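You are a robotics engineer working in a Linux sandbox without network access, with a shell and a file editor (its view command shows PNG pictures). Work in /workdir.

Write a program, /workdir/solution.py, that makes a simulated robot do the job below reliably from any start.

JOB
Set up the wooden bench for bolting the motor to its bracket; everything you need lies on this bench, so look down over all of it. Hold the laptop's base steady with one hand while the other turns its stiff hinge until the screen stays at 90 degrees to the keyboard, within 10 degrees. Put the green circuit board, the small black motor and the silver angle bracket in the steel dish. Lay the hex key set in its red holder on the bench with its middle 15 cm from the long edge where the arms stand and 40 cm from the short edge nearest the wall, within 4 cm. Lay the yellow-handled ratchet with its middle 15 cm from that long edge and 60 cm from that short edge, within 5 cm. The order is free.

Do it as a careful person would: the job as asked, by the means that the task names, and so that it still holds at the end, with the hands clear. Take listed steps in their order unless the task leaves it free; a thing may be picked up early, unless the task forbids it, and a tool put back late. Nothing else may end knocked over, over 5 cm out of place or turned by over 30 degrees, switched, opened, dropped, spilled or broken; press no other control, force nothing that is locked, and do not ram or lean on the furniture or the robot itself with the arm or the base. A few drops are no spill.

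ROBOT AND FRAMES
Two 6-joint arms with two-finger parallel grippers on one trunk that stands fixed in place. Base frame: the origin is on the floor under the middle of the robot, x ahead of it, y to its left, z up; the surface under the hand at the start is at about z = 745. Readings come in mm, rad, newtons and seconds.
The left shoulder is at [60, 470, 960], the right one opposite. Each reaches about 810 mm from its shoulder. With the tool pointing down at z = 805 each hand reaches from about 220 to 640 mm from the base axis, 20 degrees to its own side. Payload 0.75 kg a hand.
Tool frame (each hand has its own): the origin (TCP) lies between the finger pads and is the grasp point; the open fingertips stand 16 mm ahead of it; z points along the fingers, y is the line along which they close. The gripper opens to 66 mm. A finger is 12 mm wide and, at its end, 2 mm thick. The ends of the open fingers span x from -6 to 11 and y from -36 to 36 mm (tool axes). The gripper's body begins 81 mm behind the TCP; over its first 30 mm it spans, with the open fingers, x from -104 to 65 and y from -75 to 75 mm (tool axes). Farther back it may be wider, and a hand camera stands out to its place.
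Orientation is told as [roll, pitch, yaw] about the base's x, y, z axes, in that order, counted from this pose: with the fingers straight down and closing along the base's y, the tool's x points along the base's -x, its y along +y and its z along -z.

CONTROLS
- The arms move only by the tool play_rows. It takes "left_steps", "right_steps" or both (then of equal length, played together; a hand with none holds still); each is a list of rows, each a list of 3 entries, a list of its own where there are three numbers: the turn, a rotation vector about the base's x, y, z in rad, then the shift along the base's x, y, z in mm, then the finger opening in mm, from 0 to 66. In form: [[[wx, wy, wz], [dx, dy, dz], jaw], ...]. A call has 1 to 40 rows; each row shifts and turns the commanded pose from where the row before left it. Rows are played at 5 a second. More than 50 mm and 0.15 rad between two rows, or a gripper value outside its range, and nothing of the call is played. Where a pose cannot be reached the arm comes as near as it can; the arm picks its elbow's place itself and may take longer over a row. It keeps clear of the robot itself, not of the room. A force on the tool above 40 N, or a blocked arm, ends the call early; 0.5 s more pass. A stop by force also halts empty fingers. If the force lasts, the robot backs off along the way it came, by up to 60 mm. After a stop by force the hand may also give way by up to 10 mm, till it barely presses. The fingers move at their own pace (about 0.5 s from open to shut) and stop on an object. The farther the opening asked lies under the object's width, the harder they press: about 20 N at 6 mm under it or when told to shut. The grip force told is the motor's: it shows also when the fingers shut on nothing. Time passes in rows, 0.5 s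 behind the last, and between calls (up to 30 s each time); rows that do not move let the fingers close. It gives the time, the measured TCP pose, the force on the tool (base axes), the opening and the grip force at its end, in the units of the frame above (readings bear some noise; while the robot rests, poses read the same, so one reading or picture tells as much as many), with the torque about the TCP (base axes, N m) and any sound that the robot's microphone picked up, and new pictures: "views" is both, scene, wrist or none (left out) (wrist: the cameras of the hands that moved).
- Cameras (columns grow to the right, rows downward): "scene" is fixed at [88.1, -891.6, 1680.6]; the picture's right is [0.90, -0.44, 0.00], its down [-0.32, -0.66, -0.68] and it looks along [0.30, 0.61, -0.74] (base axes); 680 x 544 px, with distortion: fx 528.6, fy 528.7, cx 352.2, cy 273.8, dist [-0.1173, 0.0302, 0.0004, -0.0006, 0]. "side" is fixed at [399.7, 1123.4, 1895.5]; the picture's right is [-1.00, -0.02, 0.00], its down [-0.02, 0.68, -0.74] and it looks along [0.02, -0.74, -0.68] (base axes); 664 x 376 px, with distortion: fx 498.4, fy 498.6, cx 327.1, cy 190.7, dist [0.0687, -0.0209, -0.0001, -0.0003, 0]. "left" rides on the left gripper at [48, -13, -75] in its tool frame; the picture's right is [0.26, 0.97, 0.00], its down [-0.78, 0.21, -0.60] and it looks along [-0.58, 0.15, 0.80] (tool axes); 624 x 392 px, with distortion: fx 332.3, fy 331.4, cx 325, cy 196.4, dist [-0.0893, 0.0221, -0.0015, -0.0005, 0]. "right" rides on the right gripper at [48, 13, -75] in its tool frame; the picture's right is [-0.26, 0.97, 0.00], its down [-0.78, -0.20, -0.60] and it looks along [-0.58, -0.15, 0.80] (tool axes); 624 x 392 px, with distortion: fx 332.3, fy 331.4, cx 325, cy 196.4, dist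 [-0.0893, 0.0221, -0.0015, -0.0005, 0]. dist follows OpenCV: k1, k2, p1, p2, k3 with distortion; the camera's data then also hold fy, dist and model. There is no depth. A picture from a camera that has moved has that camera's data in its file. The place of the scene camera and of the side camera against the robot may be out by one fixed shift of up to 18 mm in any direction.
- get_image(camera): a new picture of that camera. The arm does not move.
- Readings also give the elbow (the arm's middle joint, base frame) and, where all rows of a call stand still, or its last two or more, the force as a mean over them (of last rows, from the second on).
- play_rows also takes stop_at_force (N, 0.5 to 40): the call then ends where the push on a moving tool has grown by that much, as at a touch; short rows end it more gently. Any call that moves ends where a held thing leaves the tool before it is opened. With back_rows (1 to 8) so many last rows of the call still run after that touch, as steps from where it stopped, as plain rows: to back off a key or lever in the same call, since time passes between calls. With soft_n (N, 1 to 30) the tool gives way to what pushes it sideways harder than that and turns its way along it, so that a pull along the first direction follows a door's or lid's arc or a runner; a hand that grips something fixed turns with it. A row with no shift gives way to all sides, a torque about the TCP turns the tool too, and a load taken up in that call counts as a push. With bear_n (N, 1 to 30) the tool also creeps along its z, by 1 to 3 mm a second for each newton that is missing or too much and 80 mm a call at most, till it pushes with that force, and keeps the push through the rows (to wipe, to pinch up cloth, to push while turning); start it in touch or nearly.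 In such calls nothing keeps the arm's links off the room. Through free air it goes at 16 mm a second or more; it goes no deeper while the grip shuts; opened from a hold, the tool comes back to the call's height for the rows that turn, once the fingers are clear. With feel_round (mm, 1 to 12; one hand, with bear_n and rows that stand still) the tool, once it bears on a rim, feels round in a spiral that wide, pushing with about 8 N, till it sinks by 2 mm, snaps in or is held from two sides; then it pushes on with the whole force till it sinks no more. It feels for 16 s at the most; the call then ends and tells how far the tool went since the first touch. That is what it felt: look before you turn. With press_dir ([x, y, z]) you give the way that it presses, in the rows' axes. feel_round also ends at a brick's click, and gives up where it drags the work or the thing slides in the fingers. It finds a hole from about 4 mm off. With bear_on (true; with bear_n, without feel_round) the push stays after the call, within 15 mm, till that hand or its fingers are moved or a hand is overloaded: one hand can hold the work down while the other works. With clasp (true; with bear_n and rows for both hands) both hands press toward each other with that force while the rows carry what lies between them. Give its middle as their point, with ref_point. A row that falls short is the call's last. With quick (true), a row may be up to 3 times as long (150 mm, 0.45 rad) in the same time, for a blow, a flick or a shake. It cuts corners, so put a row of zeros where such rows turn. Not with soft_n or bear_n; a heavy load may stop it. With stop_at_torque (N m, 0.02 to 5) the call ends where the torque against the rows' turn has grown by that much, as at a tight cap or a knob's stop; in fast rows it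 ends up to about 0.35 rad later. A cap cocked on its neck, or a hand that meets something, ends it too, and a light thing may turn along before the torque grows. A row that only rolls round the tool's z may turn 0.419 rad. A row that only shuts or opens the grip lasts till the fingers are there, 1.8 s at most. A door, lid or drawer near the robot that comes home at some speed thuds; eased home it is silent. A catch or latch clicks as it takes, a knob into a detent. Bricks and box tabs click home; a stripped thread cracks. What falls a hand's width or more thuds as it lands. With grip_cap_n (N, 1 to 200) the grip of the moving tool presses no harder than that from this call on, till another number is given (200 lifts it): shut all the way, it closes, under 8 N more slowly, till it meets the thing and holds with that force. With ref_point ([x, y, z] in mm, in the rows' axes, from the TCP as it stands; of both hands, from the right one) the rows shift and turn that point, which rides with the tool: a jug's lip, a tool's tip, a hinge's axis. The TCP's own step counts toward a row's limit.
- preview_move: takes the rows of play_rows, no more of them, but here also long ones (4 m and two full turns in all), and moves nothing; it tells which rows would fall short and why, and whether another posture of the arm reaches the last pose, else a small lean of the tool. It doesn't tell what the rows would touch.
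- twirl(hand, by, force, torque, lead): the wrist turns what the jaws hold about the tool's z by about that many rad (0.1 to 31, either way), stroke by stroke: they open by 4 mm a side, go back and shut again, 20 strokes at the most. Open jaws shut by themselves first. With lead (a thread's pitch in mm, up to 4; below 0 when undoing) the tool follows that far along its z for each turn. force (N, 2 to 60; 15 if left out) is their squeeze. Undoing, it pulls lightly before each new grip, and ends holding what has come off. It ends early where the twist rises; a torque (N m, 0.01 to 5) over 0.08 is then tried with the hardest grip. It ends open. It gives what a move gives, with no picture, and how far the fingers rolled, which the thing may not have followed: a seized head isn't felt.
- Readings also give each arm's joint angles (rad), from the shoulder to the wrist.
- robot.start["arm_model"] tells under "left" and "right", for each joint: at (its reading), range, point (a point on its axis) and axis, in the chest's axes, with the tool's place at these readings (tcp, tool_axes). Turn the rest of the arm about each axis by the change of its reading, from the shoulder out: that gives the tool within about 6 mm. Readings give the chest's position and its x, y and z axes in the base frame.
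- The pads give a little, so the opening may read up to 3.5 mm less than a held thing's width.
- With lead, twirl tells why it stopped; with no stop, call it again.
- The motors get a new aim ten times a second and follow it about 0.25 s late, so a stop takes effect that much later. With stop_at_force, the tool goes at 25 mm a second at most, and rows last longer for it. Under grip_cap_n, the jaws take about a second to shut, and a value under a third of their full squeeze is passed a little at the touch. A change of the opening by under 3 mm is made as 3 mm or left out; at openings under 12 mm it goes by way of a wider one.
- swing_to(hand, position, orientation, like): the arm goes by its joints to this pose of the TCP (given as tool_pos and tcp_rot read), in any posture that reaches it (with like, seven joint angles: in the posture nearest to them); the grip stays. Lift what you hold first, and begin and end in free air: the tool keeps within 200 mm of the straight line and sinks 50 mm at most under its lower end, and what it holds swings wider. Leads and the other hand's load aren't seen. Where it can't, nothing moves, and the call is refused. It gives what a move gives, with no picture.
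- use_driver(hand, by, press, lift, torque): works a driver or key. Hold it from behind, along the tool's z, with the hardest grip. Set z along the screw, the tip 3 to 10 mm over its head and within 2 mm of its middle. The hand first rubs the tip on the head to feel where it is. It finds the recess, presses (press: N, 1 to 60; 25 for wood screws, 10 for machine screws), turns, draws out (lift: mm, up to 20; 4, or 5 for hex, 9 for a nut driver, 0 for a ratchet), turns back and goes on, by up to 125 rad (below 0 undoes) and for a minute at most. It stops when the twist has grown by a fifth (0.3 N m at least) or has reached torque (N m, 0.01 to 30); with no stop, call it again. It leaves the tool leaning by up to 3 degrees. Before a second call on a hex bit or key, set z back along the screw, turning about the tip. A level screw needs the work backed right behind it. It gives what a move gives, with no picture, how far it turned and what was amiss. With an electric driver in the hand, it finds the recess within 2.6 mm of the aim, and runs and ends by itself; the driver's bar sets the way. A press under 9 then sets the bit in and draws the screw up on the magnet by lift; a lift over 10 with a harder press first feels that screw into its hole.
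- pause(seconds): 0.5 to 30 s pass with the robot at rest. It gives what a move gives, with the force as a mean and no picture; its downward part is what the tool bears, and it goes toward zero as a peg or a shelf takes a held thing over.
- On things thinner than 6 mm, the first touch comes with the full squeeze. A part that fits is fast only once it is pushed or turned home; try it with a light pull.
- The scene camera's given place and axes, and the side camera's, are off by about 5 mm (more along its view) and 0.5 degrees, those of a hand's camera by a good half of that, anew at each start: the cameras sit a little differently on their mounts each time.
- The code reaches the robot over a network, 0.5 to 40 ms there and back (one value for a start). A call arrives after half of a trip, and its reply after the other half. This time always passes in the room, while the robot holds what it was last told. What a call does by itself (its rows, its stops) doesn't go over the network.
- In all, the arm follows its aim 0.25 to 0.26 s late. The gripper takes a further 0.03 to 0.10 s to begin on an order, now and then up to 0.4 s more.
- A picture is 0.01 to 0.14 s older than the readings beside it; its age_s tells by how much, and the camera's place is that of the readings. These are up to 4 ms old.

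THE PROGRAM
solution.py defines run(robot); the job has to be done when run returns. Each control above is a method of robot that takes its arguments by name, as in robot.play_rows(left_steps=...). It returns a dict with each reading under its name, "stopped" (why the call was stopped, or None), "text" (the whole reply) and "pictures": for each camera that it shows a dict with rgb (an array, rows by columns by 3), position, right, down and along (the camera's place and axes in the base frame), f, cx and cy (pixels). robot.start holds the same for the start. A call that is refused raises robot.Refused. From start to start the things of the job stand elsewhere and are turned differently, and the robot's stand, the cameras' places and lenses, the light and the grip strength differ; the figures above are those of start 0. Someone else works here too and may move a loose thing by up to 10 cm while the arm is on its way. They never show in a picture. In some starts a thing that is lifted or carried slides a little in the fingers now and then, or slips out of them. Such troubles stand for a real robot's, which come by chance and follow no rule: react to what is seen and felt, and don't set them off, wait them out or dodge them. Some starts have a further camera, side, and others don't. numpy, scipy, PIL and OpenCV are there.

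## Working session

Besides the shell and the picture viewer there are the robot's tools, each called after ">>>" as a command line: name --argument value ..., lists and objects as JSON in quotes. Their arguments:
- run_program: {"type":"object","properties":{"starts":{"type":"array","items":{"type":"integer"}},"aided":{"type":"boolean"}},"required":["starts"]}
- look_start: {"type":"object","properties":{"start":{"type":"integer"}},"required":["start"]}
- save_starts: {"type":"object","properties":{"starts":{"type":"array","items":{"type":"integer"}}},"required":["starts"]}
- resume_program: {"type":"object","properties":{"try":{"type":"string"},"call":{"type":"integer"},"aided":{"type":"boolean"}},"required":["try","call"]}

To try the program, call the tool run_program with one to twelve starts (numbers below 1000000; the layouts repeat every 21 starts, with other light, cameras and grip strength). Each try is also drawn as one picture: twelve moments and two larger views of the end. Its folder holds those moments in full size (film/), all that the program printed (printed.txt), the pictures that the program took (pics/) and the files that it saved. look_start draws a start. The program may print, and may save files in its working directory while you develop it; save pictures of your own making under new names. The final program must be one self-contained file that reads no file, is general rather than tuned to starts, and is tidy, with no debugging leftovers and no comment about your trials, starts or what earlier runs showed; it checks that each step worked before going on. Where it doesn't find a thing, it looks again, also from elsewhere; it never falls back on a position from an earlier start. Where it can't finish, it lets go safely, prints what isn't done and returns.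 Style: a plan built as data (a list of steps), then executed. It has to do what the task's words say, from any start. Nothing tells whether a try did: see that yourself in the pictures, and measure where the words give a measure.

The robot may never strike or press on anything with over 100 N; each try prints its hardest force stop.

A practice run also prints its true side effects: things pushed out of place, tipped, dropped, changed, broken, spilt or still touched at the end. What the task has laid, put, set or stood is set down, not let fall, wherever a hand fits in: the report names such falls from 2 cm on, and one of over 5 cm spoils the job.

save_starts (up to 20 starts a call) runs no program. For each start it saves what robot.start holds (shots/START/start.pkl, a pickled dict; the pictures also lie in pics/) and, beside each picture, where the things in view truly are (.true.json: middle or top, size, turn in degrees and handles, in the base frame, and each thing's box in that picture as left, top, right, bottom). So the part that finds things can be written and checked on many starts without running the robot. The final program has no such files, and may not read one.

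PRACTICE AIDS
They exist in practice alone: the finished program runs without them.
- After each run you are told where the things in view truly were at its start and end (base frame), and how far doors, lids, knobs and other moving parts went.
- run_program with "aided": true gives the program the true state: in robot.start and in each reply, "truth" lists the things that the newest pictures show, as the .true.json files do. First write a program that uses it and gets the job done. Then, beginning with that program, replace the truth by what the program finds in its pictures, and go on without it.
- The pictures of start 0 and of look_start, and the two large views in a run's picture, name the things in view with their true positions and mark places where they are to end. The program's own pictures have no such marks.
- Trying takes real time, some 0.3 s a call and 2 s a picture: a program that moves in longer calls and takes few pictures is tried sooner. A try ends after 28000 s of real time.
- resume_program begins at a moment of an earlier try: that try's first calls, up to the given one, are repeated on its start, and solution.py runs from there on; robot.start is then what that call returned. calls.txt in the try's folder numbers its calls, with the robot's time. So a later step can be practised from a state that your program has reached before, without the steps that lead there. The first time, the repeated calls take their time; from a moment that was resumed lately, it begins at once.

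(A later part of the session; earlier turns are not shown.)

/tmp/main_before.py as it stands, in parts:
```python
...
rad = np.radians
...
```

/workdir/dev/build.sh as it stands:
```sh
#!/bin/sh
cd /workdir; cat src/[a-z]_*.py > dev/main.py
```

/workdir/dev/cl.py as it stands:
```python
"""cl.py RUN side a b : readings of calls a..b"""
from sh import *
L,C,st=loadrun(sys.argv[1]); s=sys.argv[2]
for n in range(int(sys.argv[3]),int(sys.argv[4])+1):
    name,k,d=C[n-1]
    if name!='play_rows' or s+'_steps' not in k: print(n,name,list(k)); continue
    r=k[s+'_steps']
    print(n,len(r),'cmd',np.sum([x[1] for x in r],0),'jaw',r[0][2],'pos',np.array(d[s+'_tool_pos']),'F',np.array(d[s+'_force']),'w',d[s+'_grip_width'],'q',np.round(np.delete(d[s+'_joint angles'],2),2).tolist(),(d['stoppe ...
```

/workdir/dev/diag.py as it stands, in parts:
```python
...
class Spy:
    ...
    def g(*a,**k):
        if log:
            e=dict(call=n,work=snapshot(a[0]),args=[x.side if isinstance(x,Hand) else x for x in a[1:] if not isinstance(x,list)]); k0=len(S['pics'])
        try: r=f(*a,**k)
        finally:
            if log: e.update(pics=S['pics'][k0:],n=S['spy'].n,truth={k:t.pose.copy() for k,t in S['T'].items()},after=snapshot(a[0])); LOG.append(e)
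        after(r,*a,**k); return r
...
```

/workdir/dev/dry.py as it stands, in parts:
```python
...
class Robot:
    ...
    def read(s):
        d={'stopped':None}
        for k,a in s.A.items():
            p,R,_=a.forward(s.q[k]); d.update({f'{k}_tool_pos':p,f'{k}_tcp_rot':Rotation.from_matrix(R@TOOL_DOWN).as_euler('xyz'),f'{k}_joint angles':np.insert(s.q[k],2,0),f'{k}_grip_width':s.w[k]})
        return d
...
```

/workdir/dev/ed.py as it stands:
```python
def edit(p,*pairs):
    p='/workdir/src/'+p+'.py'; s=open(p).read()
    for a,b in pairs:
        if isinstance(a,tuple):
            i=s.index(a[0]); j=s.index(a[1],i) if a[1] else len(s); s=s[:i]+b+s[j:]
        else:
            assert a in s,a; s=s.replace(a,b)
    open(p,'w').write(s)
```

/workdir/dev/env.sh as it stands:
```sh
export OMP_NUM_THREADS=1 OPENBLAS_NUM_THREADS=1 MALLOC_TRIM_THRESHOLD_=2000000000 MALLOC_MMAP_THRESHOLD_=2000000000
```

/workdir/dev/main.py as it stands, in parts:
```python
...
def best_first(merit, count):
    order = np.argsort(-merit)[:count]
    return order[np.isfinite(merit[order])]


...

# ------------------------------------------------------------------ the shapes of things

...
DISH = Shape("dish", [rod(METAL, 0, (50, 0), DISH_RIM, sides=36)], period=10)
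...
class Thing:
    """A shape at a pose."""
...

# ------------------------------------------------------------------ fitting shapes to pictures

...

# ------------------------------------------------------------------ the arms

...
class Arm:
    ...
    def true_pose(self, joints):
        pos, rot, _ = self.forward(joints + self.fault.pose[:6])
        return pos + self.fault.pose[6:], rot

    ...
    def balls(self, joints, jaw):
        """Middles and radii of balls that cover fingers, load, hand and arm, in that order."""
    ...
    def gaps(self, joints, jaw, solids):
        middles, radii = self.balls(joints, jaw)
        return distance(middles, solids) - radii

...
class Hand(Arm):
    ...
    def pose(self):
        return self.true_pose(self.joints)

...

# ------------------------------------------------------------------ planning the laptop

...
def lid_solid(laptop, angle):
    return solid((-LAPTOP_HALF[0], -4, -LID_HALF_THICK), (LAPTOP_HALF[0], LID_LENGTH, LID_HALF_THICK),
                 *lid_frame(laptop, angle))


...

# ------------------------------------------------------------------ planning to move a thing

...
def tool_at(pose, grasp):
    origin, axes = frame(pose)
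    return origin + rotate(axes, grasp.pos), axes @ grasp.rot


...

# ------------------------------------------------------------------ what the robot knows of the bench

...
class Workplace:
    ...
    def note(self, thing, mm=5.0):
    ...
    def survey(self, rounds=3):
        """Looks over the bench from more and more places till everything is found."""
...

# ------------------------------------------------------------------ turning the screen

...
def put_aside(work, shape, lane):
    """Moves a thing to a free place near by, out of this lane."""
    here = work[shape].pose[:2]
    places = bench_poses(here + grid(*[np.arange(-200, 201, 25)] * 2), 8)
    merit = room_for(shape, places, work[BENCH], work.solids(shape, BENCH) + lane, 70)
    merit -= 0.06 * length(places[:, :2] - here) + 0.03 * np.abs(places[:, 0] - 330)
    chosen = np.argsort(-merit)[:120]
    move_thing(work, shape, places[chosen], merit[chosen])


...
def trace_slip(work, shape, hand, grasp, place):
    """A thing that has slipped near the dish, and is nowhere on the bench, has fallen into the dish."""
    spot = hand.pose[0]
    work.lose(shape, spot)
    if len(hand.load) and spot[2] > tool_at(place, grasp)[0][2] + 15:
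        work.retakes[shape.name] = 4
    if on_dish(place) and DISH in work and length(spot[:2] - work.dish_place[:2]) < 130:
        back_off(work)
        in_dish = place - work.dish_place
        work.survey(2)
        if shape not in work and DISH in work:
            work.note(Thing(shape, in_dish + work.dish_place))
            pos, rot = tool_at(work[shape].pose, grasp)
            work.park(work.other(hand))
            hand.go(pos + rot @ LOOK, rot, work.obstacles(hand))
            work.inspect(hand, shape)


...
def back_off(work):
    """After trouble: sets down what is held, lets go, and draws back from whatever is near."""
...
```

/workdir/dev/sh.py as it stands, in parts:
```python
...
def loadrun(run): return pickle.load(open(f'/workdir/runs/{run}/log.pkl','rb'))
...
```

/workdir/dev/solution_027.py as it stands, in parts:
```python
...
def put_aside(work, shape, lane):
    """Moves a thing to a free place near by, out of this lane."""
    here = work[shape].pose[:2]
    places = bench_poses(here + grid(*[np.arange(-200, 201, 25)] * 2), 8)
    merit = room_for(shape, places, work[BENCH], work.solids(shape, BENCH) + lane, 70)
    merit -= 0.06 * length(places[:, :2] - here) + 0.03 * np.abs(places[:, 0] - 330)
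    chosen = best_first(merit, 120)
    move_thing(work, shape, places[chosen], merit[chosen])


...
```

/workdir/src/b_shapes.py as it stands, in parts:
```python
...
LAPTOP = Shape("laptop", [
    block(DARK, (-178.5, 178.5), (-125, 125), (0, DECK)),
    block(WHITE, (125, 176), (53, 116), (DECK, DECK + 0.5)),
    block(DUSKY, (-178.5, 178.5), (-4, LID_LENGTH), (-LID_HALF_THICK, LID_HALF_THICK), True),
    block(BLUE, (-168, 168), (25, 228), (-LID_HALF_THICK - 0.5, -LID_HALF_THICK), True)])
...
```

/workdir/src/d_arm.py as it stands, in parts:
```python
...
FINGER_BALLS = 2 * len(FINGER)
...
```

View /workdir/dev/m.png

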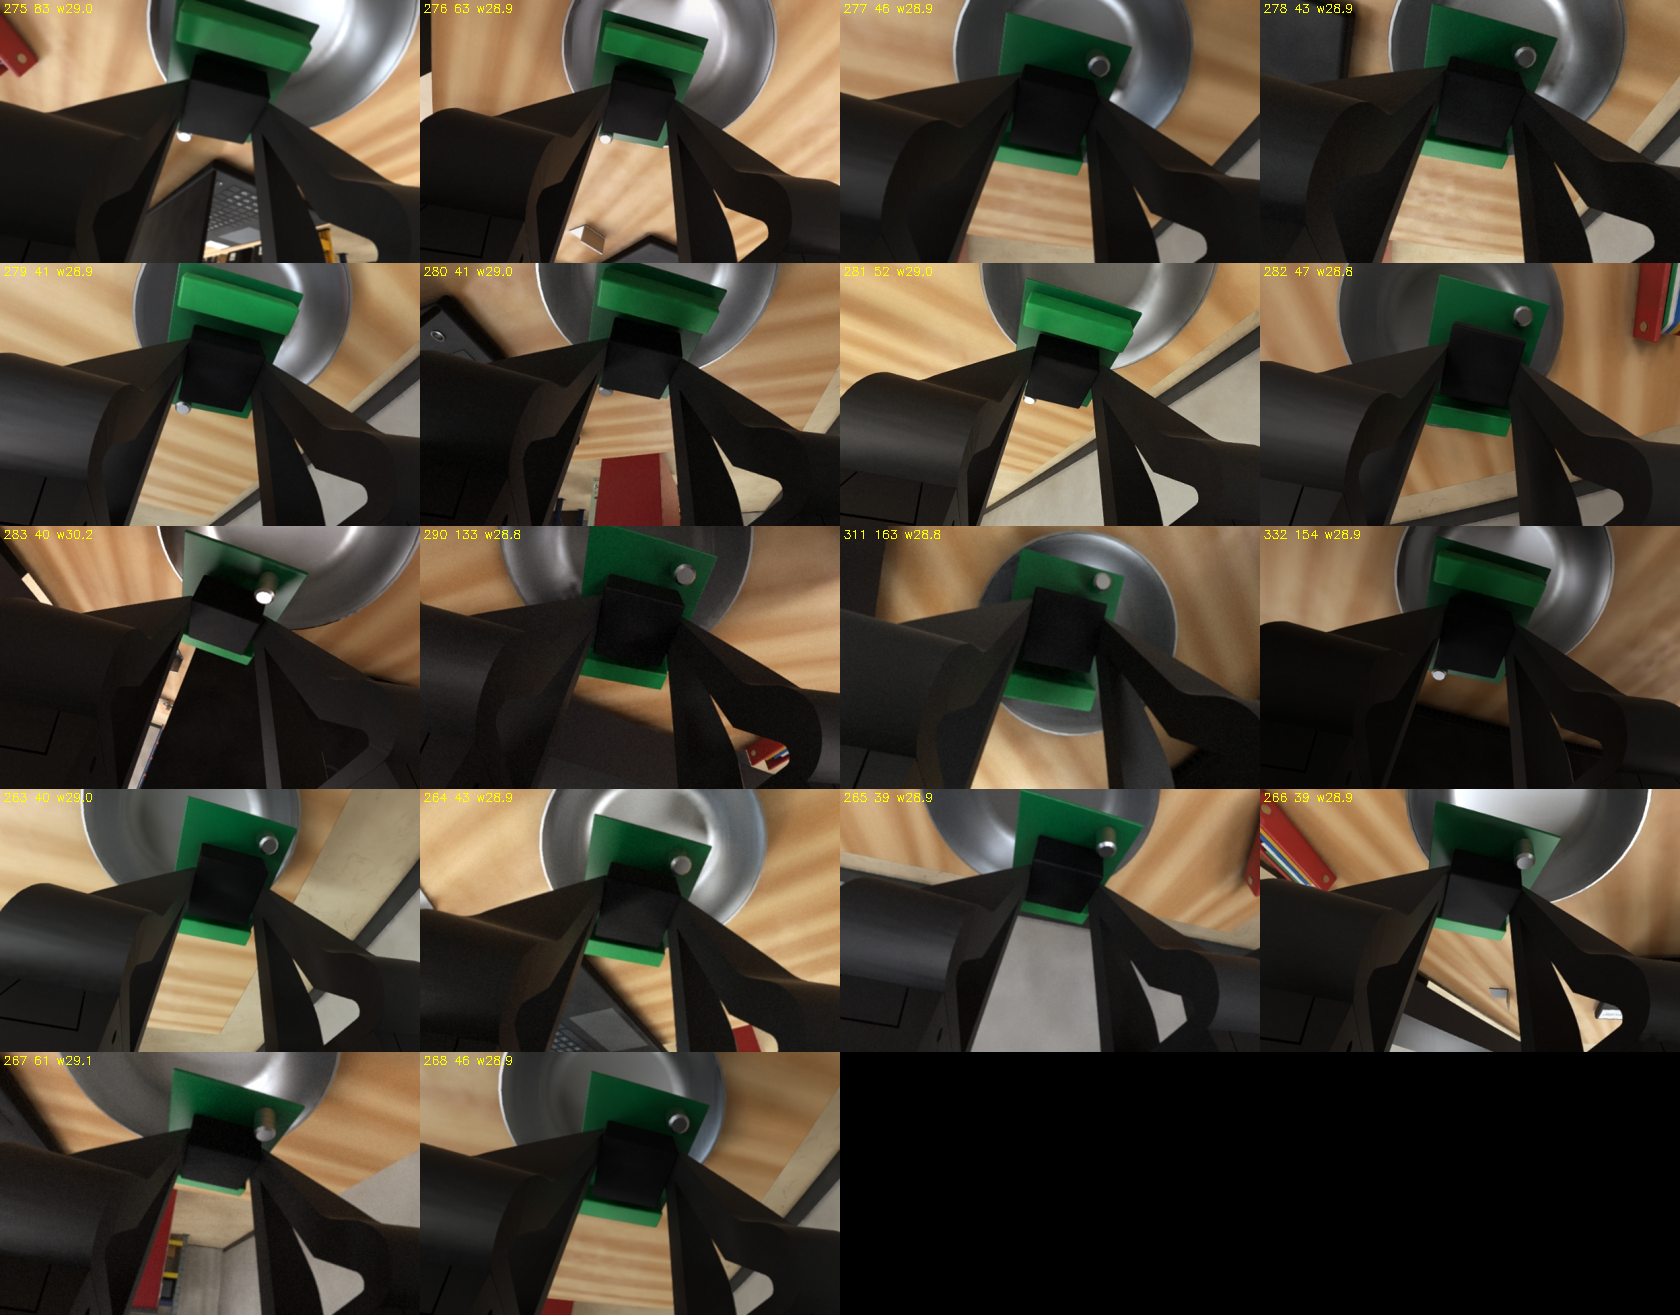

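```bash
cd /workdir/dev && . ./env.sh && python - <<'E'
import glob,re
s=open('solution_027.py').read()
heads={'b_shapes':'the shapes of things','c_view':'fitting shapes to pictures','d_arm':'the arms','e_lid':'planning the laptop','f_moves':'planning to move a thing','g_world':'what the robot knows of the bench','h_skills':'turning the screen','i_plan':'the job'}
cuts=[0]+[s.index('# '+'-'*66+' '+h+'\n') for h in heads.values()]+[len(s)]
for n,a,b in zip(['a_base',*heads],cuts,cuts[1:]): open(f'/workdir/src/{n}.py','w').write(s[a:b])
from ed import edit
edit('h_skills',('''        back_off(work)
        work.survey(2)
        if shape not in work:
            work.note(Thing(shape, place))
            pos, rot = tool_at(place, grasp)
''','''        inside = place - work.dish_place
        back_off(work)
        work.survey(2)
        if shape not in work and DISH in work:
            work.note(Thing(shape, inside + work.dish_place))
            pos, rot = tool_at(inside + work.dish_place, grasp)
'''),('''    chosen = best_first(merit, 120)
''','''    chosen = np.argsort(-merit)[:120]
'''))
E
sh build.sh; diff solution_027.py main.py; cat syn.py; cat dry.py
```

```text
1548c1548
<     chosen = best_first(merit, 120)
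---
>     chosen = np.argsort(-merit)[:120]
1731a1732
>         inside = place - work.dish_place
1734,1736c1735,1737
<         if shape not in work:
<             work.note(Thing(shape, place))
<             pos, rot = tool_at(place, grasp)
---
>         if shape not in work and DISH in work:
>             work.note(Thing(shape, inside + work.dish_place))
>             pos, rot = tool_at(inside + work.dish_place, grasp)
"""syn.py seeds... : dry runs on made-up layouts"""
from dry import *
import dry as D
NOM={'dish':((-130,65),(280,410)),'board':((-275,-100),(30,220)),'motor':((-260,-50),(-210,20)),'bracket':((-260,-55),(-90,130)),'keys':((-297,-160),(165,430)),'ratchet':((-250,10),(-420,-195))}
def synth(s):
    rng=np.random.default_rng(s); T=true(int(rng.integers(21))); T={k:T[k] for k in('bench','laptop','platform')}
    T['laptop'].pose[:2]+=rng.uniform(-30,30,2); T['laptop'].pose[YAW]+=rad(rng.uniform(-14,14))
    o,ax=frame(T['bench'].pose)
    for k,(xs,ys) in NOM.items():
        for _ in range(500):
            p=o+ax@[rng.uniform(*xs),rng.uniform(*ys),0]; t=Thing(SH[k],[p[0],p[1],0,rng.uniform(-3.14,3.14),0])
            so=[x for n,u in T.items() if n!='bench' for x in u.solids()]
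            q=(t.points(20)@frame(t.pose)[1].T+p-o)@ax
            if t.gap_to(so)>18 and (BENCH_HALF-np.abs(q[:,:2])).min()>5 and min(length(p[:2]-[60,y]) for y in(470,-470))<665: break
        T[k]=t
    return T
if __name__=='__main__':
    D.true=synth; D.perturb=lambda T,r:'lap '+str(np.round(T['laptop'].pose[:2]))+f"{np.degrees(T['laptop'].pose[3]):.0f}"
    for s in map(int,sys.argv[1:]):
        try: D.dry(s)
        except Exception as e:
            import traceback; print(s,'CRASH',traceback.format_exc()[-600:],flush=True)
"""dry.py [-p] layouts... : kinematic dry run, the truth standing in for the pictures"""
from tr import *
import main,time
LOG=[]
class Robot:
    class Refused(Exception): pass
    def __init__(s,T):
        s.T=T; s.A={k:Arm(k) for k in('left','right')}; s.q={k:PARKED.copy() for k in s.A}; s.w={k:66. for k in s.A}; s.held={}; s.rows=0; s.start=s.read(); s.paths=[]
    def read(s):
        d={'stopped':None}
        for k,a in s.A.items():
            p,R,_=a.forward(s.q[k]); d.update({f'{k}_tool_pos':p,f'{k}_tcp_rot':Rotation.from_matrix(R@TOOL_DOWN).as_euler('xyz'),f'{k}_joint angles':np.insert(s.q[k],2,0),f'{k}_grip_width':s.w[k]})
        return d
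    def play_rows(s,**k):
        side='left' if 'left_steps' in k else 'right'; a=s.A[side]; p,R,_=a.forward(s.q[side]); P=[p]; rows=k[side+'_steps']; s.rows+=len(rows)
        for w,d,jaw in rows:
            assert length(np.array(d))<=50 and length(np.array(w))<=0.15
            p=p+d; R=turn(w)@R; P.append(p)
        if 'bear_n' in k: p=p-8*UP
        s.q[side]=a.solve(p,R)[0]; moved=length(P[-1]-P[0])>0
        if side in s.held:
            t,lp,lR=s.held[side]; o=p+R@lp; t.pose[:3]=o-BENCH_Z*UP; t.pose[YAW]=heading((R@lR)[:,0])
            if length(np.diff(P,axis=0)).sum()>70: s.paths.append((t,np.array(P)))
            if jaw>0: del s.held[side]; t.pose[LIFT]=0 if length(t.pose[:2]-s.T['dish'].pose[:2])>60 else t.pose[LIFT]; s.w[side]=jaw
        else:
            s.w[side]=jaw
            if jaw==0 and not moved and 'bear_n' not in k:
                for t in s.T.values():
                    o,ax=frame(t.pose)
                    if t.shape.grips and length(o+ax@t.shape.grips[0].point-p)<25: s.held[side]=(t,(o-p)@R,R.T@ax); s.w[side]=t.shape.grips[0].width
        return s.read()
main.JOINT_PLAY=JOINT_PLAY*0
class W(Workplace):
    def hand_view(s,*a): return None
    def survey(s,n=3):
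        s.park()
        for k,t in s.robot.T.items():
            if t.shape not in s: s.note(Thing(t.shape,t.pose))
    def calibrate(s,h): return 1
    def inspect(s,h,shape): s[shape].pose=next(t for t in s.robot.T.values() if t.shape is shape).pose.copy()
    def measure(s,shape):
        if getattr(s.robot,'pushed',0): s.robot.T['laptop'].pose[LID]=UPRIGHT
        s.inspect(0,shape); return s[shape].pose
main.Workplace=W; main.recognise=lambda v,e,*a:(1,e)
tr0=Hand.trace
def trace(h,c,pace,pressing=False,**o):
    if pressing and pace==8: h.robot.pushed=1
    p=h.pose[0]; tr0(h,c,pace,pressing,**o)
Hand.trace=trace
ps=main.plan_slide
def plan_slide(arms,thing,spots,shift,so):
    m=ps(arms,thing,spots,shift,so); t=next(t for t in arms[0].robot.T.values() if t.shape is thing.shape); arms[0].robot.slide=(t,shift)
    LOG.append(f'slid {thing.shape.name} {m[0].side} {length(shift):.0f} lean {np.degrees(np.arccos(-m[2][2,2])):.0f} {m[2][:,2].round(2)}'); return m
main.plan_slide=plan_slide
push0=Hand.push
def push(h,*a):
    push0(h,*a); t,sh=h.robot.slide; t.pose[:2]+=sh[:2]
Hand.push=push
pm=main.plan_move
def plan_move(*a):
    m=pm(*a); LOG.append(f"{a[1].shape.name.split()[-1][:3]}:{m[0].side[0].upper()}{np.degrees(np.arccos(-m[1].rot[2,2])):.0f}"); return m
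main.plan_move=plan_move
main.print=lambda s:(LOG[-1:]==['['+s.split(': ')[-1]+']'] or LOG.append('['+s.split(': ')[-1]+']'))
def perturb(T,rng):
    for _ in range(200):
        k=rng.choice(['board','motor','bracket','keys','ratchet','dish']); t=T[k]; old=t.pose.copy(); a=rng.uniform(0,7)
        t.pose[:2]+=rng.uniform(50,100)*np.array([np.cos(a),np.sin(a)]); t.pose[YAW]+=rng.normal(0,.3)
        so=[x for n,u in T.items() if n not in(k,'bench') for x in u.solids()]
        if room_for(t.shape,t.pose[None],T['bench'],so,20)[0]>-12: return k
        t.pose=old
def dry(s):
    T=true(s); LOG.clear(); t0=time.process_time()
    if s>=21: LOG.append('moved '+perturb(T,np.random.default_rng(s)))
    R=Robot(T); main.run(R)
    hz=[]
    for t,P in R.paths:
        P=np.vstack([np.linspace(a,b,4) for a,b in zip(P,P[1:])]); ds=length(np.diff(P,axis=0)); q=P[1:]*[1,1,0]+775*UP
        hz.append((P[:,2].max()-745,ds.sum(),(ds*(distance(q,[base_solid(T['laptop'].pose)]+T['platform'].solids())<20)).sum()))
    hz=np.array(hz).reshape(-1,3)
    print(s,*LOG,'| z',hz[:,0].round().astype(int),f'len {hz[:,1].sum():.0f} over {hz[:,2].sum():.0f} rows {R.rows} cpu {time.process_time()-t0:.0f}',flush=True)
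    return R
if __name__=='__main__':
    for s in map(int,sys.argv[1:]): dry(s)
```

```bash
cd /workdir/dev && . ./env.sh; for a in "027_start275 right 199 210" "027_start277 right 160 171" "027_start281 right 187 197" "026_start270 right 117 127" "026_start270 left 52 58" "026_start264 right 60 70"; do echo $a; python cl.py $a | cut -c1-190; done
```

```text
027_start275 right 199 210
199 3 cmd [0. 0. 0.] jaw 0.0 pos [ 339.  -473.1  765.8] F [ 3.6 -1.6  7.8] w 22.3 q [-0.11, 0.36, 2.25, 0.2, 0.72, 0.18] 
200 8 cmd [11.6  0.9 53.4] jaw 0.0 pos [ 341.2 -470.9  806.5] F [ -1.5   0.2 -14. ] w 22.3 q [-0.1, 0.25, 2.23, 0.19, 0.86, 0.2] 
201 11 cmd [ 58.5 179.4  -8.4] jaw 0.0 pos [ 402.5 -294.4  808.6] F [-13.7  -7.8   1.8] w 22.3 q [0.42, 0.49, 1.78, 0.12, 1.07, -0.02] 
202 5 cmd [  5.1   2.3 -17.6] jaw 0.0 pos [ 408.7 -292.   791.6] F [-11.7  -7.1   4.8] w 22.3 q [0.42, 0.53, 1.77, 0.12, 1.02, -0.01] 
203 6 cmd [-10.3  -4.7 -19.2] jaw 0.0 pos [ 403.5 -294.4  773.6] F [3.6 1.2 5.7] w 22.3 q [0.42, 0.57, 1.79, 0.12, 0.98, -0.01] 
204 6 cmd [10.2  4.5 -6.7] jaw 0.0 pos [ 406.8 -292.3  767.3] F [-17.   -9.3  11.4] w 22.3 q [0.43, 0.59, 1.77, 0.11, 0.98, -0.0] 
205 5 cmd [ -5.   -4.2 -11.1] jaw 0.0 pos [ 408.4 -292.   764.3] F [-2.2 -2.  21.7] w 22.3 q [0.43, 0.6, 1.77, 0.11, 0.96, 0.0] 
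206 3 cmd [0. 0. 0.] jaw 35.0 pos [ 408.4 -292.2  761.7] F [-3.9 -1.5  1.5] w 35.2 q [0.43, 0.6, 1.77, 0.11, 0.96, -0.0] stopped in row 1 (right hand): the force
207 8 cmd [18.4 11.1 61.6] jaw 35.0 pos [ 422.8 -282.8  808.3] F [ -2.4  -0.7 -10.2] w 35.4 q [0.43, 0.55, 1.68, 0.12, 1.11, 0.0] 
208 8 cmd [-31.2 -16.5  42.2] jaw 35.0 pos [ 396.2 -295.5  856.6] F [15.3  8.2 -5.9] w 35.4 q [0.42, 0.38, 1.78, 0.12, 1.18, -0.01] 
209 3 cmd [0. 0. 0.] jaw 66.0 pos [ 395.9 -296.4  856.6] F [15.6  6.3 -5.3] w 66.0 q [0.42, 0.38, 1.78, 0.11, 1.18, -0.01] 
210 get_image ['camera']
027_start277 right 160 171
160 3 cmd [0. 0. 0.] jaw 0.0 pos [ 382.5 -416.1  761.7] F [ 2.2 -0.8  7.3] w 22.3 q [0.18, 0.4, 2.17, -0.03, 0.61, -0.5] 
161 8 cmd [12.1  1.2 56.4] jaw 0.0 pos [ 382.2 -416.3  802.2] F [ -2.1  -0.7 -13.5] w 22.3 q [0.18, 0.29, 2.15, -0.02, 0.75, -0.5] 
162 14 cmd [-41.1 251.8 -10.3] jaw 0.0 pos [ 350.8 -169.1  803.6] F [-10.7 -13.4   1.9] w 22.3 q [0.82, 0.5, 1.77, -0.04, 0.91, -0.21] 
163 5 cmd [ -2.6   8.1 -17. ] jaw 0.0 pos [ 347.4 -161.   787.4] F [-8.  -9.4  4.4] w 22.3 q [0.83, 0.53, 1.77, -0.02, 0.86, -0.22] 
164 6 cmd [ -4.1  -9.2 -20.6] jaw 0.0 pos [ 345.5 -164.4  769.1] F [ 0.5 -0.6  3.6] w 22.3 q [0.83, 0.57, 1.78, -0.03, 0.82, -0.22] 
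165 6 cmd [ 7.   7.5 -6.6] jaw 0.0 pos [ 347.2 -162.8  761. ] F [-11.2 -11.8   8.6] w 22.3 q [0.83, 0.6, 1.77, -0.03, 0.81, -0.22] 
166 6 cmd [ -6.7  -4.7 -12.2] jaw 0.0 pos [ 348.  -162.5  760.7] F [-0.2 -3.3 27. ] w 22.3 q [0.83, 0.6, 1.78, -0.03, 0.8, -0.22] 
167 3 cmd [0. 0. 0.] jaw 35.0 pos [ 344.7 -160.1  760.4] F [ 4.3  1.6 -3.1] w 28.9 q [0.84, 0.59, 1.78, -0.02, 0.8, -0.21] stopped in row 1 (right hand): the force
168 8 cmd [ 8.9  8.7 66.5] jaw 35.0 pos [ 352.5 -157.9  813.8] F [-0.3 -0.4 -9.6] w 34.5 q [0.83, 0.49, 1.74, -0.04, 0.93, -0.22] 
169 6 cmd [-15.3  -9.5 -33.1] jaw 35.0 pos [ 343.8 -159.3  801. ] F [3.8 3.6 5.4] w 34.5 q [0.84, 0.5, 1.77, -0.02, 0.9, -0.21] 
170 8 cmd [ -6.4 -29.2  58.6] jaw 35.0 pos [ 335.6 -188.2  845.4] F [11.5 12.7 -6.6] w 34.5 q [0.81, 0.35, 1.84, -0.03, 0.99, -0.24] 
171 3 cmd [0. 0. 0.] jaw 66.0 pos [ 335.7 -188.2  845.7] F [-2.7 -3.3 -1.8] w 66.0 q [0.81, 0.35, 1.84, -0.03, 0.99, -0.24] 
027_start281 right 187 197
187 3 cmd [0. 0. 0.] jaw 0.0 pos [ 293.2 -413.8  763.4] F [4.9 0.4 6.6] w 22.2 q [0.07, 0.27, 2.46, 0.4, 0.55, 0.67] 
188 7 cmd [12.1  0.8 51.9] jaw 0.0 pos [ 294.7 -414.   805.1] F [ -1.3   0.5 -14.8] w 22.2 q [0.07, 0.12, 2.44, 0.31, 0.71, 0.77] 
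189 17 cmd [ 34.6 151.1  -8.1] jaw 0.0 pos [ 334.8 -265.3  802.1] F [-11.9  -9.2   1. ] w 22.2 q [0.65, 0.43, 1.93, -0.03, 1.03, -0.13] 
190 5 cmd [ -3.8  -0.4 -16.6] jaw 0.0 pos [ 333.9 -262.9  788.4] F [3.5 2.8 3. ] w 22.2 q [0.67, 0.45, 1.94, -0.04, 0.97, -0.11] 
191 5 cmd [  9.2   3.6 -12.4] jaw 0.0 pos [ 339.3 -260.5  775.3] F [-7.2 -4.4  2.7] w 22.2 q [0.67, 0.49, 1.93, -0.05, 0.94, -0.11] 
192 7 cmd [-12.   -4.5 -16.9] jaw 0.0 pos [ 332.5 -264.5  763.6] F [ 5.8  2.1 14.6] w 22.2 q [0.67, 0.51, 1.96, -0.05, 0.9, -0.11] 
193 5 cmd [ 5.   3.1 -7.9] jaw 0.0 pos [ 333.3 -264.1  761.3] F [2.9 2.  2.9] w 22.1 q [0.67, 0.52, 1.95, -0.04, 0.9, -0.11] stopped in row 5 (right hand): the force
194 3 cmd [0. 0. 0.] jaw 35.0 pos [ 333.7 -264.5  761.4] F [2.4 1.  0.2] w 35.1 q [0.66, 0.52, 1.95, -0.04, 0.9, -0.11] 
195 7 cmd [10.3 10.  44.5] jaw 35.0 pos [ 339.8 -258.9  794.3] F [-0.2 -2.2 -9.2] w 35.1 q [0.67, 0.46, 1.91, -0.05, 1.01, -0.11] 
196 8 cmd [-15.3 -14.9  54.7] jaw 35.0 pos [ 328.4 -267.3  854.2] F [11.5 10.1 -6.4] w 35.1 q [0.67, 0.29, 1.93, -0.04, 1.15, -0.13] 
197 3 cmd [0. 0. 0.] jaw 66.0 pos [ 328.3 -267.3  854.2] F [ 1.4  1.5 -0.2] w 66.0 q [0.67, 0.29, 1.93, -0.04, 1.15, -0.13] 
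026_start270 right 117 127
117 3 cmd [0. 0. 0.] jaw 0.0 pos [ 306.7 -316.2  764.9] F [4.  1.2 7.7] w 22.5 q [0.58, 0.3, 2.34, -0.08, 0.49, 0.46] 
118 8 cmd [11.3  4.7 54.1] jaw 0.0 pos [ 309.3 -316.3  805.8] F [ -2.   -2.2 -12.6] w 22.2 q [0.59, 0.18, 2.32, -0.09, 0.65, 0.46] 
119 13 cmd [-16.7 122.4  -9.1] jaw 0.0 pos [ 297.1 -193.9  804.8] F [ -8.6 -12.5   0.2] w 22.2 q [0.9, 0.36, 2.02, -0.11, 0.79, 1.95] 
120 6 cmd [ -2.5  -3.2 -18.1] jaw 0.0 pos [ 297.1 -192.   789.6] F [2.1 3.4 3.1] w 22.2 q [0.9, 0.38, 2.05, -0.09, 0.71, 1.94] 
121 5 cmd [  5.8   8.  -10.7] jaw 0.0 pos [ 299.5 -189.2  777.4] F [-8.9 -8.8  3.6] w 22.2 q [0.89, 0.42, 2.04, -0.08, 0.67, 1.92] 
122 7 cmd [ -9.8  -7.4 -18.3] jaw 0.0 pos [ 295.2 -191.7  765. ] F [ 4.8  4.3 16.5] w 22.2 q [0.9, 0.45, 2.05, -0.09, 0.63, 1.93] 
123 5 cmd [ 4.7  4.4 -6.7] jaw 0.0 pos [ 295.4 -191.5  764.8] F [1.2 2.4 4.1] w 22.2 q [0.9, 0.45, 2.05, -0.09, 0.64, 1.93] stopped in row 5 (right hand): the force
124 3 cmd [0. 0. 0.] jaw 35.0 pos [ 295.2 -191.5  764.8] F [1.2 3.6 0.2] w 35.4 q [0.9, 0.45, 2.05, -0.09, 0.63, 1.93] 
125 7 cmd [ 4.9  2.6 45.6] jaw 35.0 pos [ 296.7 -192.8  800.8] F [ -2.8  -2.8 -10.5] w 35.4 q [0.89, 0.36, 2.04, -0.08, 0.74, 1.92] 
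126 8 cmd [-13.4  24.7  50.2] jaw 35.0 pos [ 286.4 -168.6  849.7] F [ 0.2 -2.4 -9.6] w 35.4 q [0.97, 0.28, 1.95, -0.09, 0.91, 1.99] 
127 3 cmd [0. 0. 0.] jaw 66.0 pos [ 285.3 -167.6  850.9] F [-1.1 -1.1 -7.5] w 66.0 q [0.97, 0.27, 1.95, -0.09, 0.92, 2.0] 
026_start270 left 52 58
52 6 cmd [  5.3  -9.3 -20.4] jaw 61.0 pos [ 311.2 -102.6  796.7] F [-11.1  24.7   3.7] w 60.9 q [1.14, 1.0, 0.85, 0.06, 1.03, -0.16] 
53 5 cmd [ -0.7  -1.  -12. ] jaw 61.0 pos [ 312.3 -105.1  785.9] F [-12.9  29.3   2.6] w 60.9 q [1.14, 1.04, 0.8, 0.06, 1.05, -0.15] 
54 4 cmd [ 0.  -5.5 -7.3] jaw 61.0 pos [ 312.7 -109.3  777.8] F [-9.7 23.1  4.3] w 60.9 q [1.14, 1.06, 0.78, 0.06, 1.03, -0.16] 
55 3 cmd [0. 0. 0.] jaw 0.0 pos [ 313.  -110.2  777.9] F [-13.2  29.1   2.6] w 33.6 q [1.14, 1.07, 0.77, 0.06, 1.03, -0.16] 
56 8 cmd [ 1.6 -1.9 61.6] jaw 0.0 pos [ 310.2 -106.6  804. ] F [ -0.3   2.4 -10.3] w 33.6 q [1.15, 1.04, 0.74, 0.05, 1.13, -0.14] 
57 5 cmd [4.2 0.4 8.5] jaw 0.0 pos [ 313.6 -109.8  818.8] F [ 4.6 -9.7  0.7] w 33.6 q [1.14, 1.01, 0.75, 0.07, 1.11, -0.16] stopped in row 5 (left hand): the force 
58 21 cmd [148.8 360.9  48.5] jaw 0.0 pos [460.3 247.8 863.7] F [15.9 -9.  -6.1] w 33.6 q [0.46, 0.35, 1.8, 0.14, 0.75, -0.4] 
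026_start264 right 60 70
60 3 cmd [0. 0. 0.] jaw 0.0 pos [209.5 -79.1 766.4] F [ 0.4 -0.6  7. ] w 35.1 q [1.0, 0.64, 1.74, 0.53, 0.96, -2.18] 
61 8 cmd [ 5.8  9.5 59.4] jaw 0.0 pos [210.7 -79.  804.3] F [ -2.1  -1.9 -10.7] w 34.4 q [1.0, 0.57, 1.72, 0.49, 1.06, -2.13] 
62 10 cmd [85.  73.7 -8.2] jaw 0.0 pos [294.4   0.2 809.4] F [-10.2 -14.5   2.3] w 34.4 q [0.97, 0.65, 1.54, 0.55, 0.78, -1.4] 
63 6 cmd [ -4.8  -8.1 -22. ] jaw 0.0 pos [294.4  -1.2 802.2] F [-5.1 -6.3 12.7] w 34.4 q [0.96, 0.66, 1.55, 0.62, 0.77, -1.47] 
64 6 cmd [  4.8   4.4 -19.8] jaw 0.0 pos [298.3   5.7 796.7] F [-12.  -19.5  24.8] w 34.4 q [0.95, 0.69, 1.53, 0.64, 0.75, -1.5] 
65 9 cmd [-11.2 -12.9 -37.1] jaw 0.0 pos [298.8   6.4 788. ] F [ 3.1  4.3 -0.1] w 34.4 q [0.96, 0.7, 1.54, 0.65, 0.72, -1.51] stopped in row 7 (right hand): the force
66 10 cmd [-91.8 -87.3  25.3] jaw 0.0 pos [209.1 -82.1 806. ] F [  9.3  14.  -11.6] w 34.4 q [1.0, 0.56, 1.73, 0.51, 1.08, -2.14] 
67 6 cmd [ -1.8   0.9 -27.1] jaw 0.0 pos [208.8 -78.2 795.3] F [2.9 2.9 3.7] w 34.4 q [1.0, 0.57, 1.75, 0.52, 1.0, -2.16] 
68 6 cmd [  6.6   4.5 -15.9] jaw 0.0 pos [211.7 -74.2 786.1] F [ -8.  -15.   16.7] w 34.4 q [1.0, 0.6, 1.73, 0.53, 0.99, -2.17] 
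69 8 cmd [ -8.2 -11.9 -26.6] jaw 0.0 pos [211.2 -74.2 780.8] F [-3.9 -4.7 -1.4] w 33.7 q [1.0, 0.61, 1.74, 0.55, 0.98, -2.19] stopped in row 7 (right hand): the force
70 15 cmd [0. 0. 0.] jaw 0.0 pos [211.5 -73.5 780.7] F [-1.9 -3.7  9.6] w 33.7 q [1.0, 0.61, 1.74, 0.55, 0.98, -2.19] 
```

```bash
cd /workdir/dev && . ./env.sh; cat > k7.py <<'E'
from sh import *
for run,a,b in (('027_start290',35,80),('027_start311',50,82),('025_start248',46,75),('022_start122',47,60)):
    L,C,st=loadrun(run)
    e=[e for e in L if e['n']<=a+4][-1]; w=e['after']; h=w.hands[0]; lap=e['truth']['laptop'].copy()
    print(run,lap[:2],np.degrees(lap[3:]),'est',w[LAPTOP].pose[:2])
    off=w[LAPTOP].pose.copy()
    for n in range(a,b+1,2):
        name,k,d=C[n-1]
        if name!='play_rows' or 'left_steps' not in k: continue
        q=np.delete(d['left_joint angles'],2); g=h.gaps(q,0,[lid_solid(off,rad(130))]); i=g.argmin()
        print('  ',n,np.round(h.true_pose(q)[0]),'gap',round(g[i]),'ball',i-FINGER_BALLS,'of',len(g)-FINGER_BALLS,np.round(h.balls(q,0)[0][i]),'F',d['left_force'],(d['stopped'] or '')[:10])
E
python k7.py
```

```text
027_start290 [641. 296.] [-130.   130.3] est [641.  289.3]
   35 [738. 472. 817.] gap 43 ball 21 of 27 [ 427.  458. 1037.] F [-29.9, 0.9, 2.8] 
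   39 [735. 466. 789.] gap 31 ball 21 of 27 [ 427.  450. 1025.] F [6.0, 0.3, 4.8] 
   41 [736. 470. 764.] gap 16 ball 21 of 27 [ 430.  452. 1010.] F [-12.0, 3.2, 5.2] 
   43 [728. 470. 771.] gap 20 ball 14 of 27 [642. 451. 818.] F [-18.9, 1.2, 2.0] stopped in
   45 [726. 465. 774.] gap 22 ball 14 of 27 [640. 447. 820.] F [24.5, 8.9, -5.9] 
   47 [724. 458. 775.] gap 24 ball 14 of 27 [637. 441. 822.] F [33.1, 16.3, -3.7] 
   49 [716. 441. 779.] gap 29 ball 14 of 27 [629. 425. 825.] F [17.5, 20.5, -2.1] 
   51 [711. 434. 783.] gap 31 ball 14 of 27 [624. 416. 827.] F [35.4, -0.2, -2.4] 
   53 [704. 432. 783.] gap 30 ball 14 of 27 [617. 414. 829.] F [13.5, 12.2, 9.7] 
   55 [704. 431. 783.] gap 29 ball 14 of 27 [617. 414. 828.] F [12.1, 19.3, 19.3] 
   57 [705. 432. 784.] gap 30 ball 14 of 27 [618. 415. 829.] F [-4.3, 6.6, 7.8] 
   59 [704. 432. 784.] gap 30 ball 14 of 27 [617. 415. 829.] F [-4.8, 1.7, -0.3] stopped in
   61 [719. 448. 823.] gap 59 ball 14 of 27 [634. 432. 872.] F [0.3, 0.9, -8.3] 
   69 [713. 448. 774.] gap 20 ball 14 of 27 [635. 464. 834.] F [-11.4, -1.0, 4.3] 
   71 [718. 449. 767.] gap 16 ball 14 of 27 [639. 465. 826.] F [32.5, -0.2, -3.8] 
   73 [708. 443. 769.] gap 14 ball 14 of 27 [628. 458. 828.] F [34.3, 7.3, -8.6] 
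   75 [700. 431. 775.] gap 19 ball 14 of 27 [621. 447. 833.] F [33.1, 13.2, -5.2] 
   77 [691. 408. 782.] gap 28 ball 14 of 27 [611. 424. 839.] F [21.2, 13.1, -3.1] 
   79 [698. 411. 786.] gap 35 ball 14 of 27 [619. 428. 845.] F [-26.6, 1.2, 3.4] 
027_start311 [641. 296.] [-130.   130.3] est [639.1 299.3]
   50 [733. 478. 816.] gap 46 ball 14 of 27 [643. 461. 856.] F [-25.6, 0.4, 4.8] 
   54 [732. 477. 790.] gap 29 ball 14 of 27 [642. 458. 828.] F [0.2, 0.4, 4.4] 
   56 [732. 478. 765.] gap 12 ball 14 of 27 [641. 459. 802.] F [2.9, 0.6, 7.1] 
   58 [722. 476. 771.] gap 11 ball 14 of 27 [632. 456. 808.] F [31.7, 7.5, -6.4] 
   60 [717. 468. 774.] gap 14 ball 14 of 27 [626. 447. 810.] F [23.2, 15.3, -2.7] 
   62 [713. 460. 777.] gap 16 ball 14 of 27 [622. 439. 813.] F [27.9, 21.5, -2.3] 
   64 [711. 457. 778.] gap 16 ball 14 of 27 [620. 437. 813.] F [7.6, 5.5, 4.3] 
   66 [707. 454. 778.] gap 17 ball 14 of 27 [617. 433. 814.] F [23.1, 13.5, 8.4] 
   68 [707. 453. 778.] gap 16 ball 14 of 27 [616. 433. 813.] F [3.1, 24.9, 14.3] 
   70 [707. 454. 778.] gap 16 ball 14 of 27 [616. 433. 813.] F [-18.2, 9.8, 7.8] 
   72 [707. 453. 778.] gap 16 ball 14 of 27 [616. 432. 813.] F [12.6, 17.7, 8.9] 
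   74 [705. 452. 779.] gap 17 ball 14 of 27 [614. 430. 814.] F [-8.5, 1.7, 2.3] stopped in
   76 [705. 451. 778.] gap 16 ball 14 of 27 [613. 430. 813.] F [16.6, 11.6, 4.7] 
   78 [702. 451. 779.] gap 16 ball 14 of 27 [612. 429. 814.] F [-10.6, 2.4, 0.8] stopped in
   80 [716. 464. 817.] gap 44 ball 14 of 27 [626. 445. 856.] F [3.0, -0.6, -8.9] 
025_start248 [641. 296.] [-130.   130.3] est [638.4 298.4]
   46 [736. 482. 817.] gap 41 ball 21 of 27 [ 427.  460. 1035.] F [-30.0, 0.6, 2.9] 
   48 [731. 477. 792.] gap 33 ball 21 of 27 [ 426.  453. 1027.] F [5.1, 0.6, 5.6] 
   50 [732. 480. 764.] gap 16 ball 21 of 27 [ 429.  454. 1009.] F [5.9, -1.0, 5.1] 
   52 [724. 475. 770.] gap 20 ball 14 of 27 [638. 456. 817.] F [34.0, 7.3, -7.3] 
   54 [717. 465. 775.] gap 25 ball 14 of 27 [631. 446. 822.] F [32.8, 13.2, -2.8] 
   56 [710. 451. 778.] gap 28 ball 14 of 27 [624. 433. 824.] F [33.1, 15.2, -1.6] 
   58 [702. 437. 783.] gap 32 ball 14 of 27 [614. 419. 828.] F [31.2, 17.9, -1.3] 
   60 [700. 438. 781.] gap 29 ball 14 of 27 [612. 419. 825.] F [21.9, 2.3, 8.2] 
   62 [696. 435. 782.] gap 30 ball 14 of 27 [610. 416. 827.] F [29.0, 13.0, 11.7] 
   64 [697. 435. 780.] gap 29 ball 14 of 27 [610. 416. 826.] F [12.2, 3.7, 9.0] 
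   66 [693. 433. 781.] gap 30 ball 14 of 27 [607. 414. 827.] F [-3.3, 16.1, 11.7] 
   68 [694. 432. 781.] gap 29 ball 14 of 27 [607. 413. 826.] F [22.7, 23.3, 20.0] 
   70 [694. 433. 782.] gap 30 ball 14 of 27 [608. 414. 827.] F [-2.1, 7.6, 8.4] 
   72 [693. 433. 782.] gap 29 ball 14 of 27 [606. 414. 827.] F [-15.3, 2.7, 1.3] stopped in
   74 [707. 447. 822.] gap 59 ball 14 of 27 [622. 430. 871.] F [1.0, 0.6, -8.8] 
022_start122 [641. 296.] [-130.   130.3] est [639.6 299.6]
   47 [736. 480. 818.] gap 44 ball 21 of 27 [ 427.  459. 1038.] F [-19.0, -0.2, 3.3] 
   49 [732. 479. 789.] gap 33 ball 21 of 27 [ 426.  453. 1027.] F [6.3, 0.3, 4.3] 
   51 [734. 482. 765.] gap 19 ball 21 of 27 [ 428.  454. 1012.] F [-19.9, 2.0, 5.0] 
   53 [726. 480. 770.] gap 20 ball 14 of 27 [641. 460. 817.] F [36.9, 8.5, -5.8] 
   55 [721. 472. 772.] gap 23 ball 14 of 27 [636. 452. 820.] F [34.8, 16.4, -4.5] 
   57 [718. 467. 774.] gap 23 ball 14 of 27 [632. 448. 821.] F [-16.4, 1.5, -0.1] stopped in
   59 [734. 485. 820.] gap 48 ball 21 of 27 [ 425.  458. 1042.] F [-3.5, -0.9, -6.9] 
```

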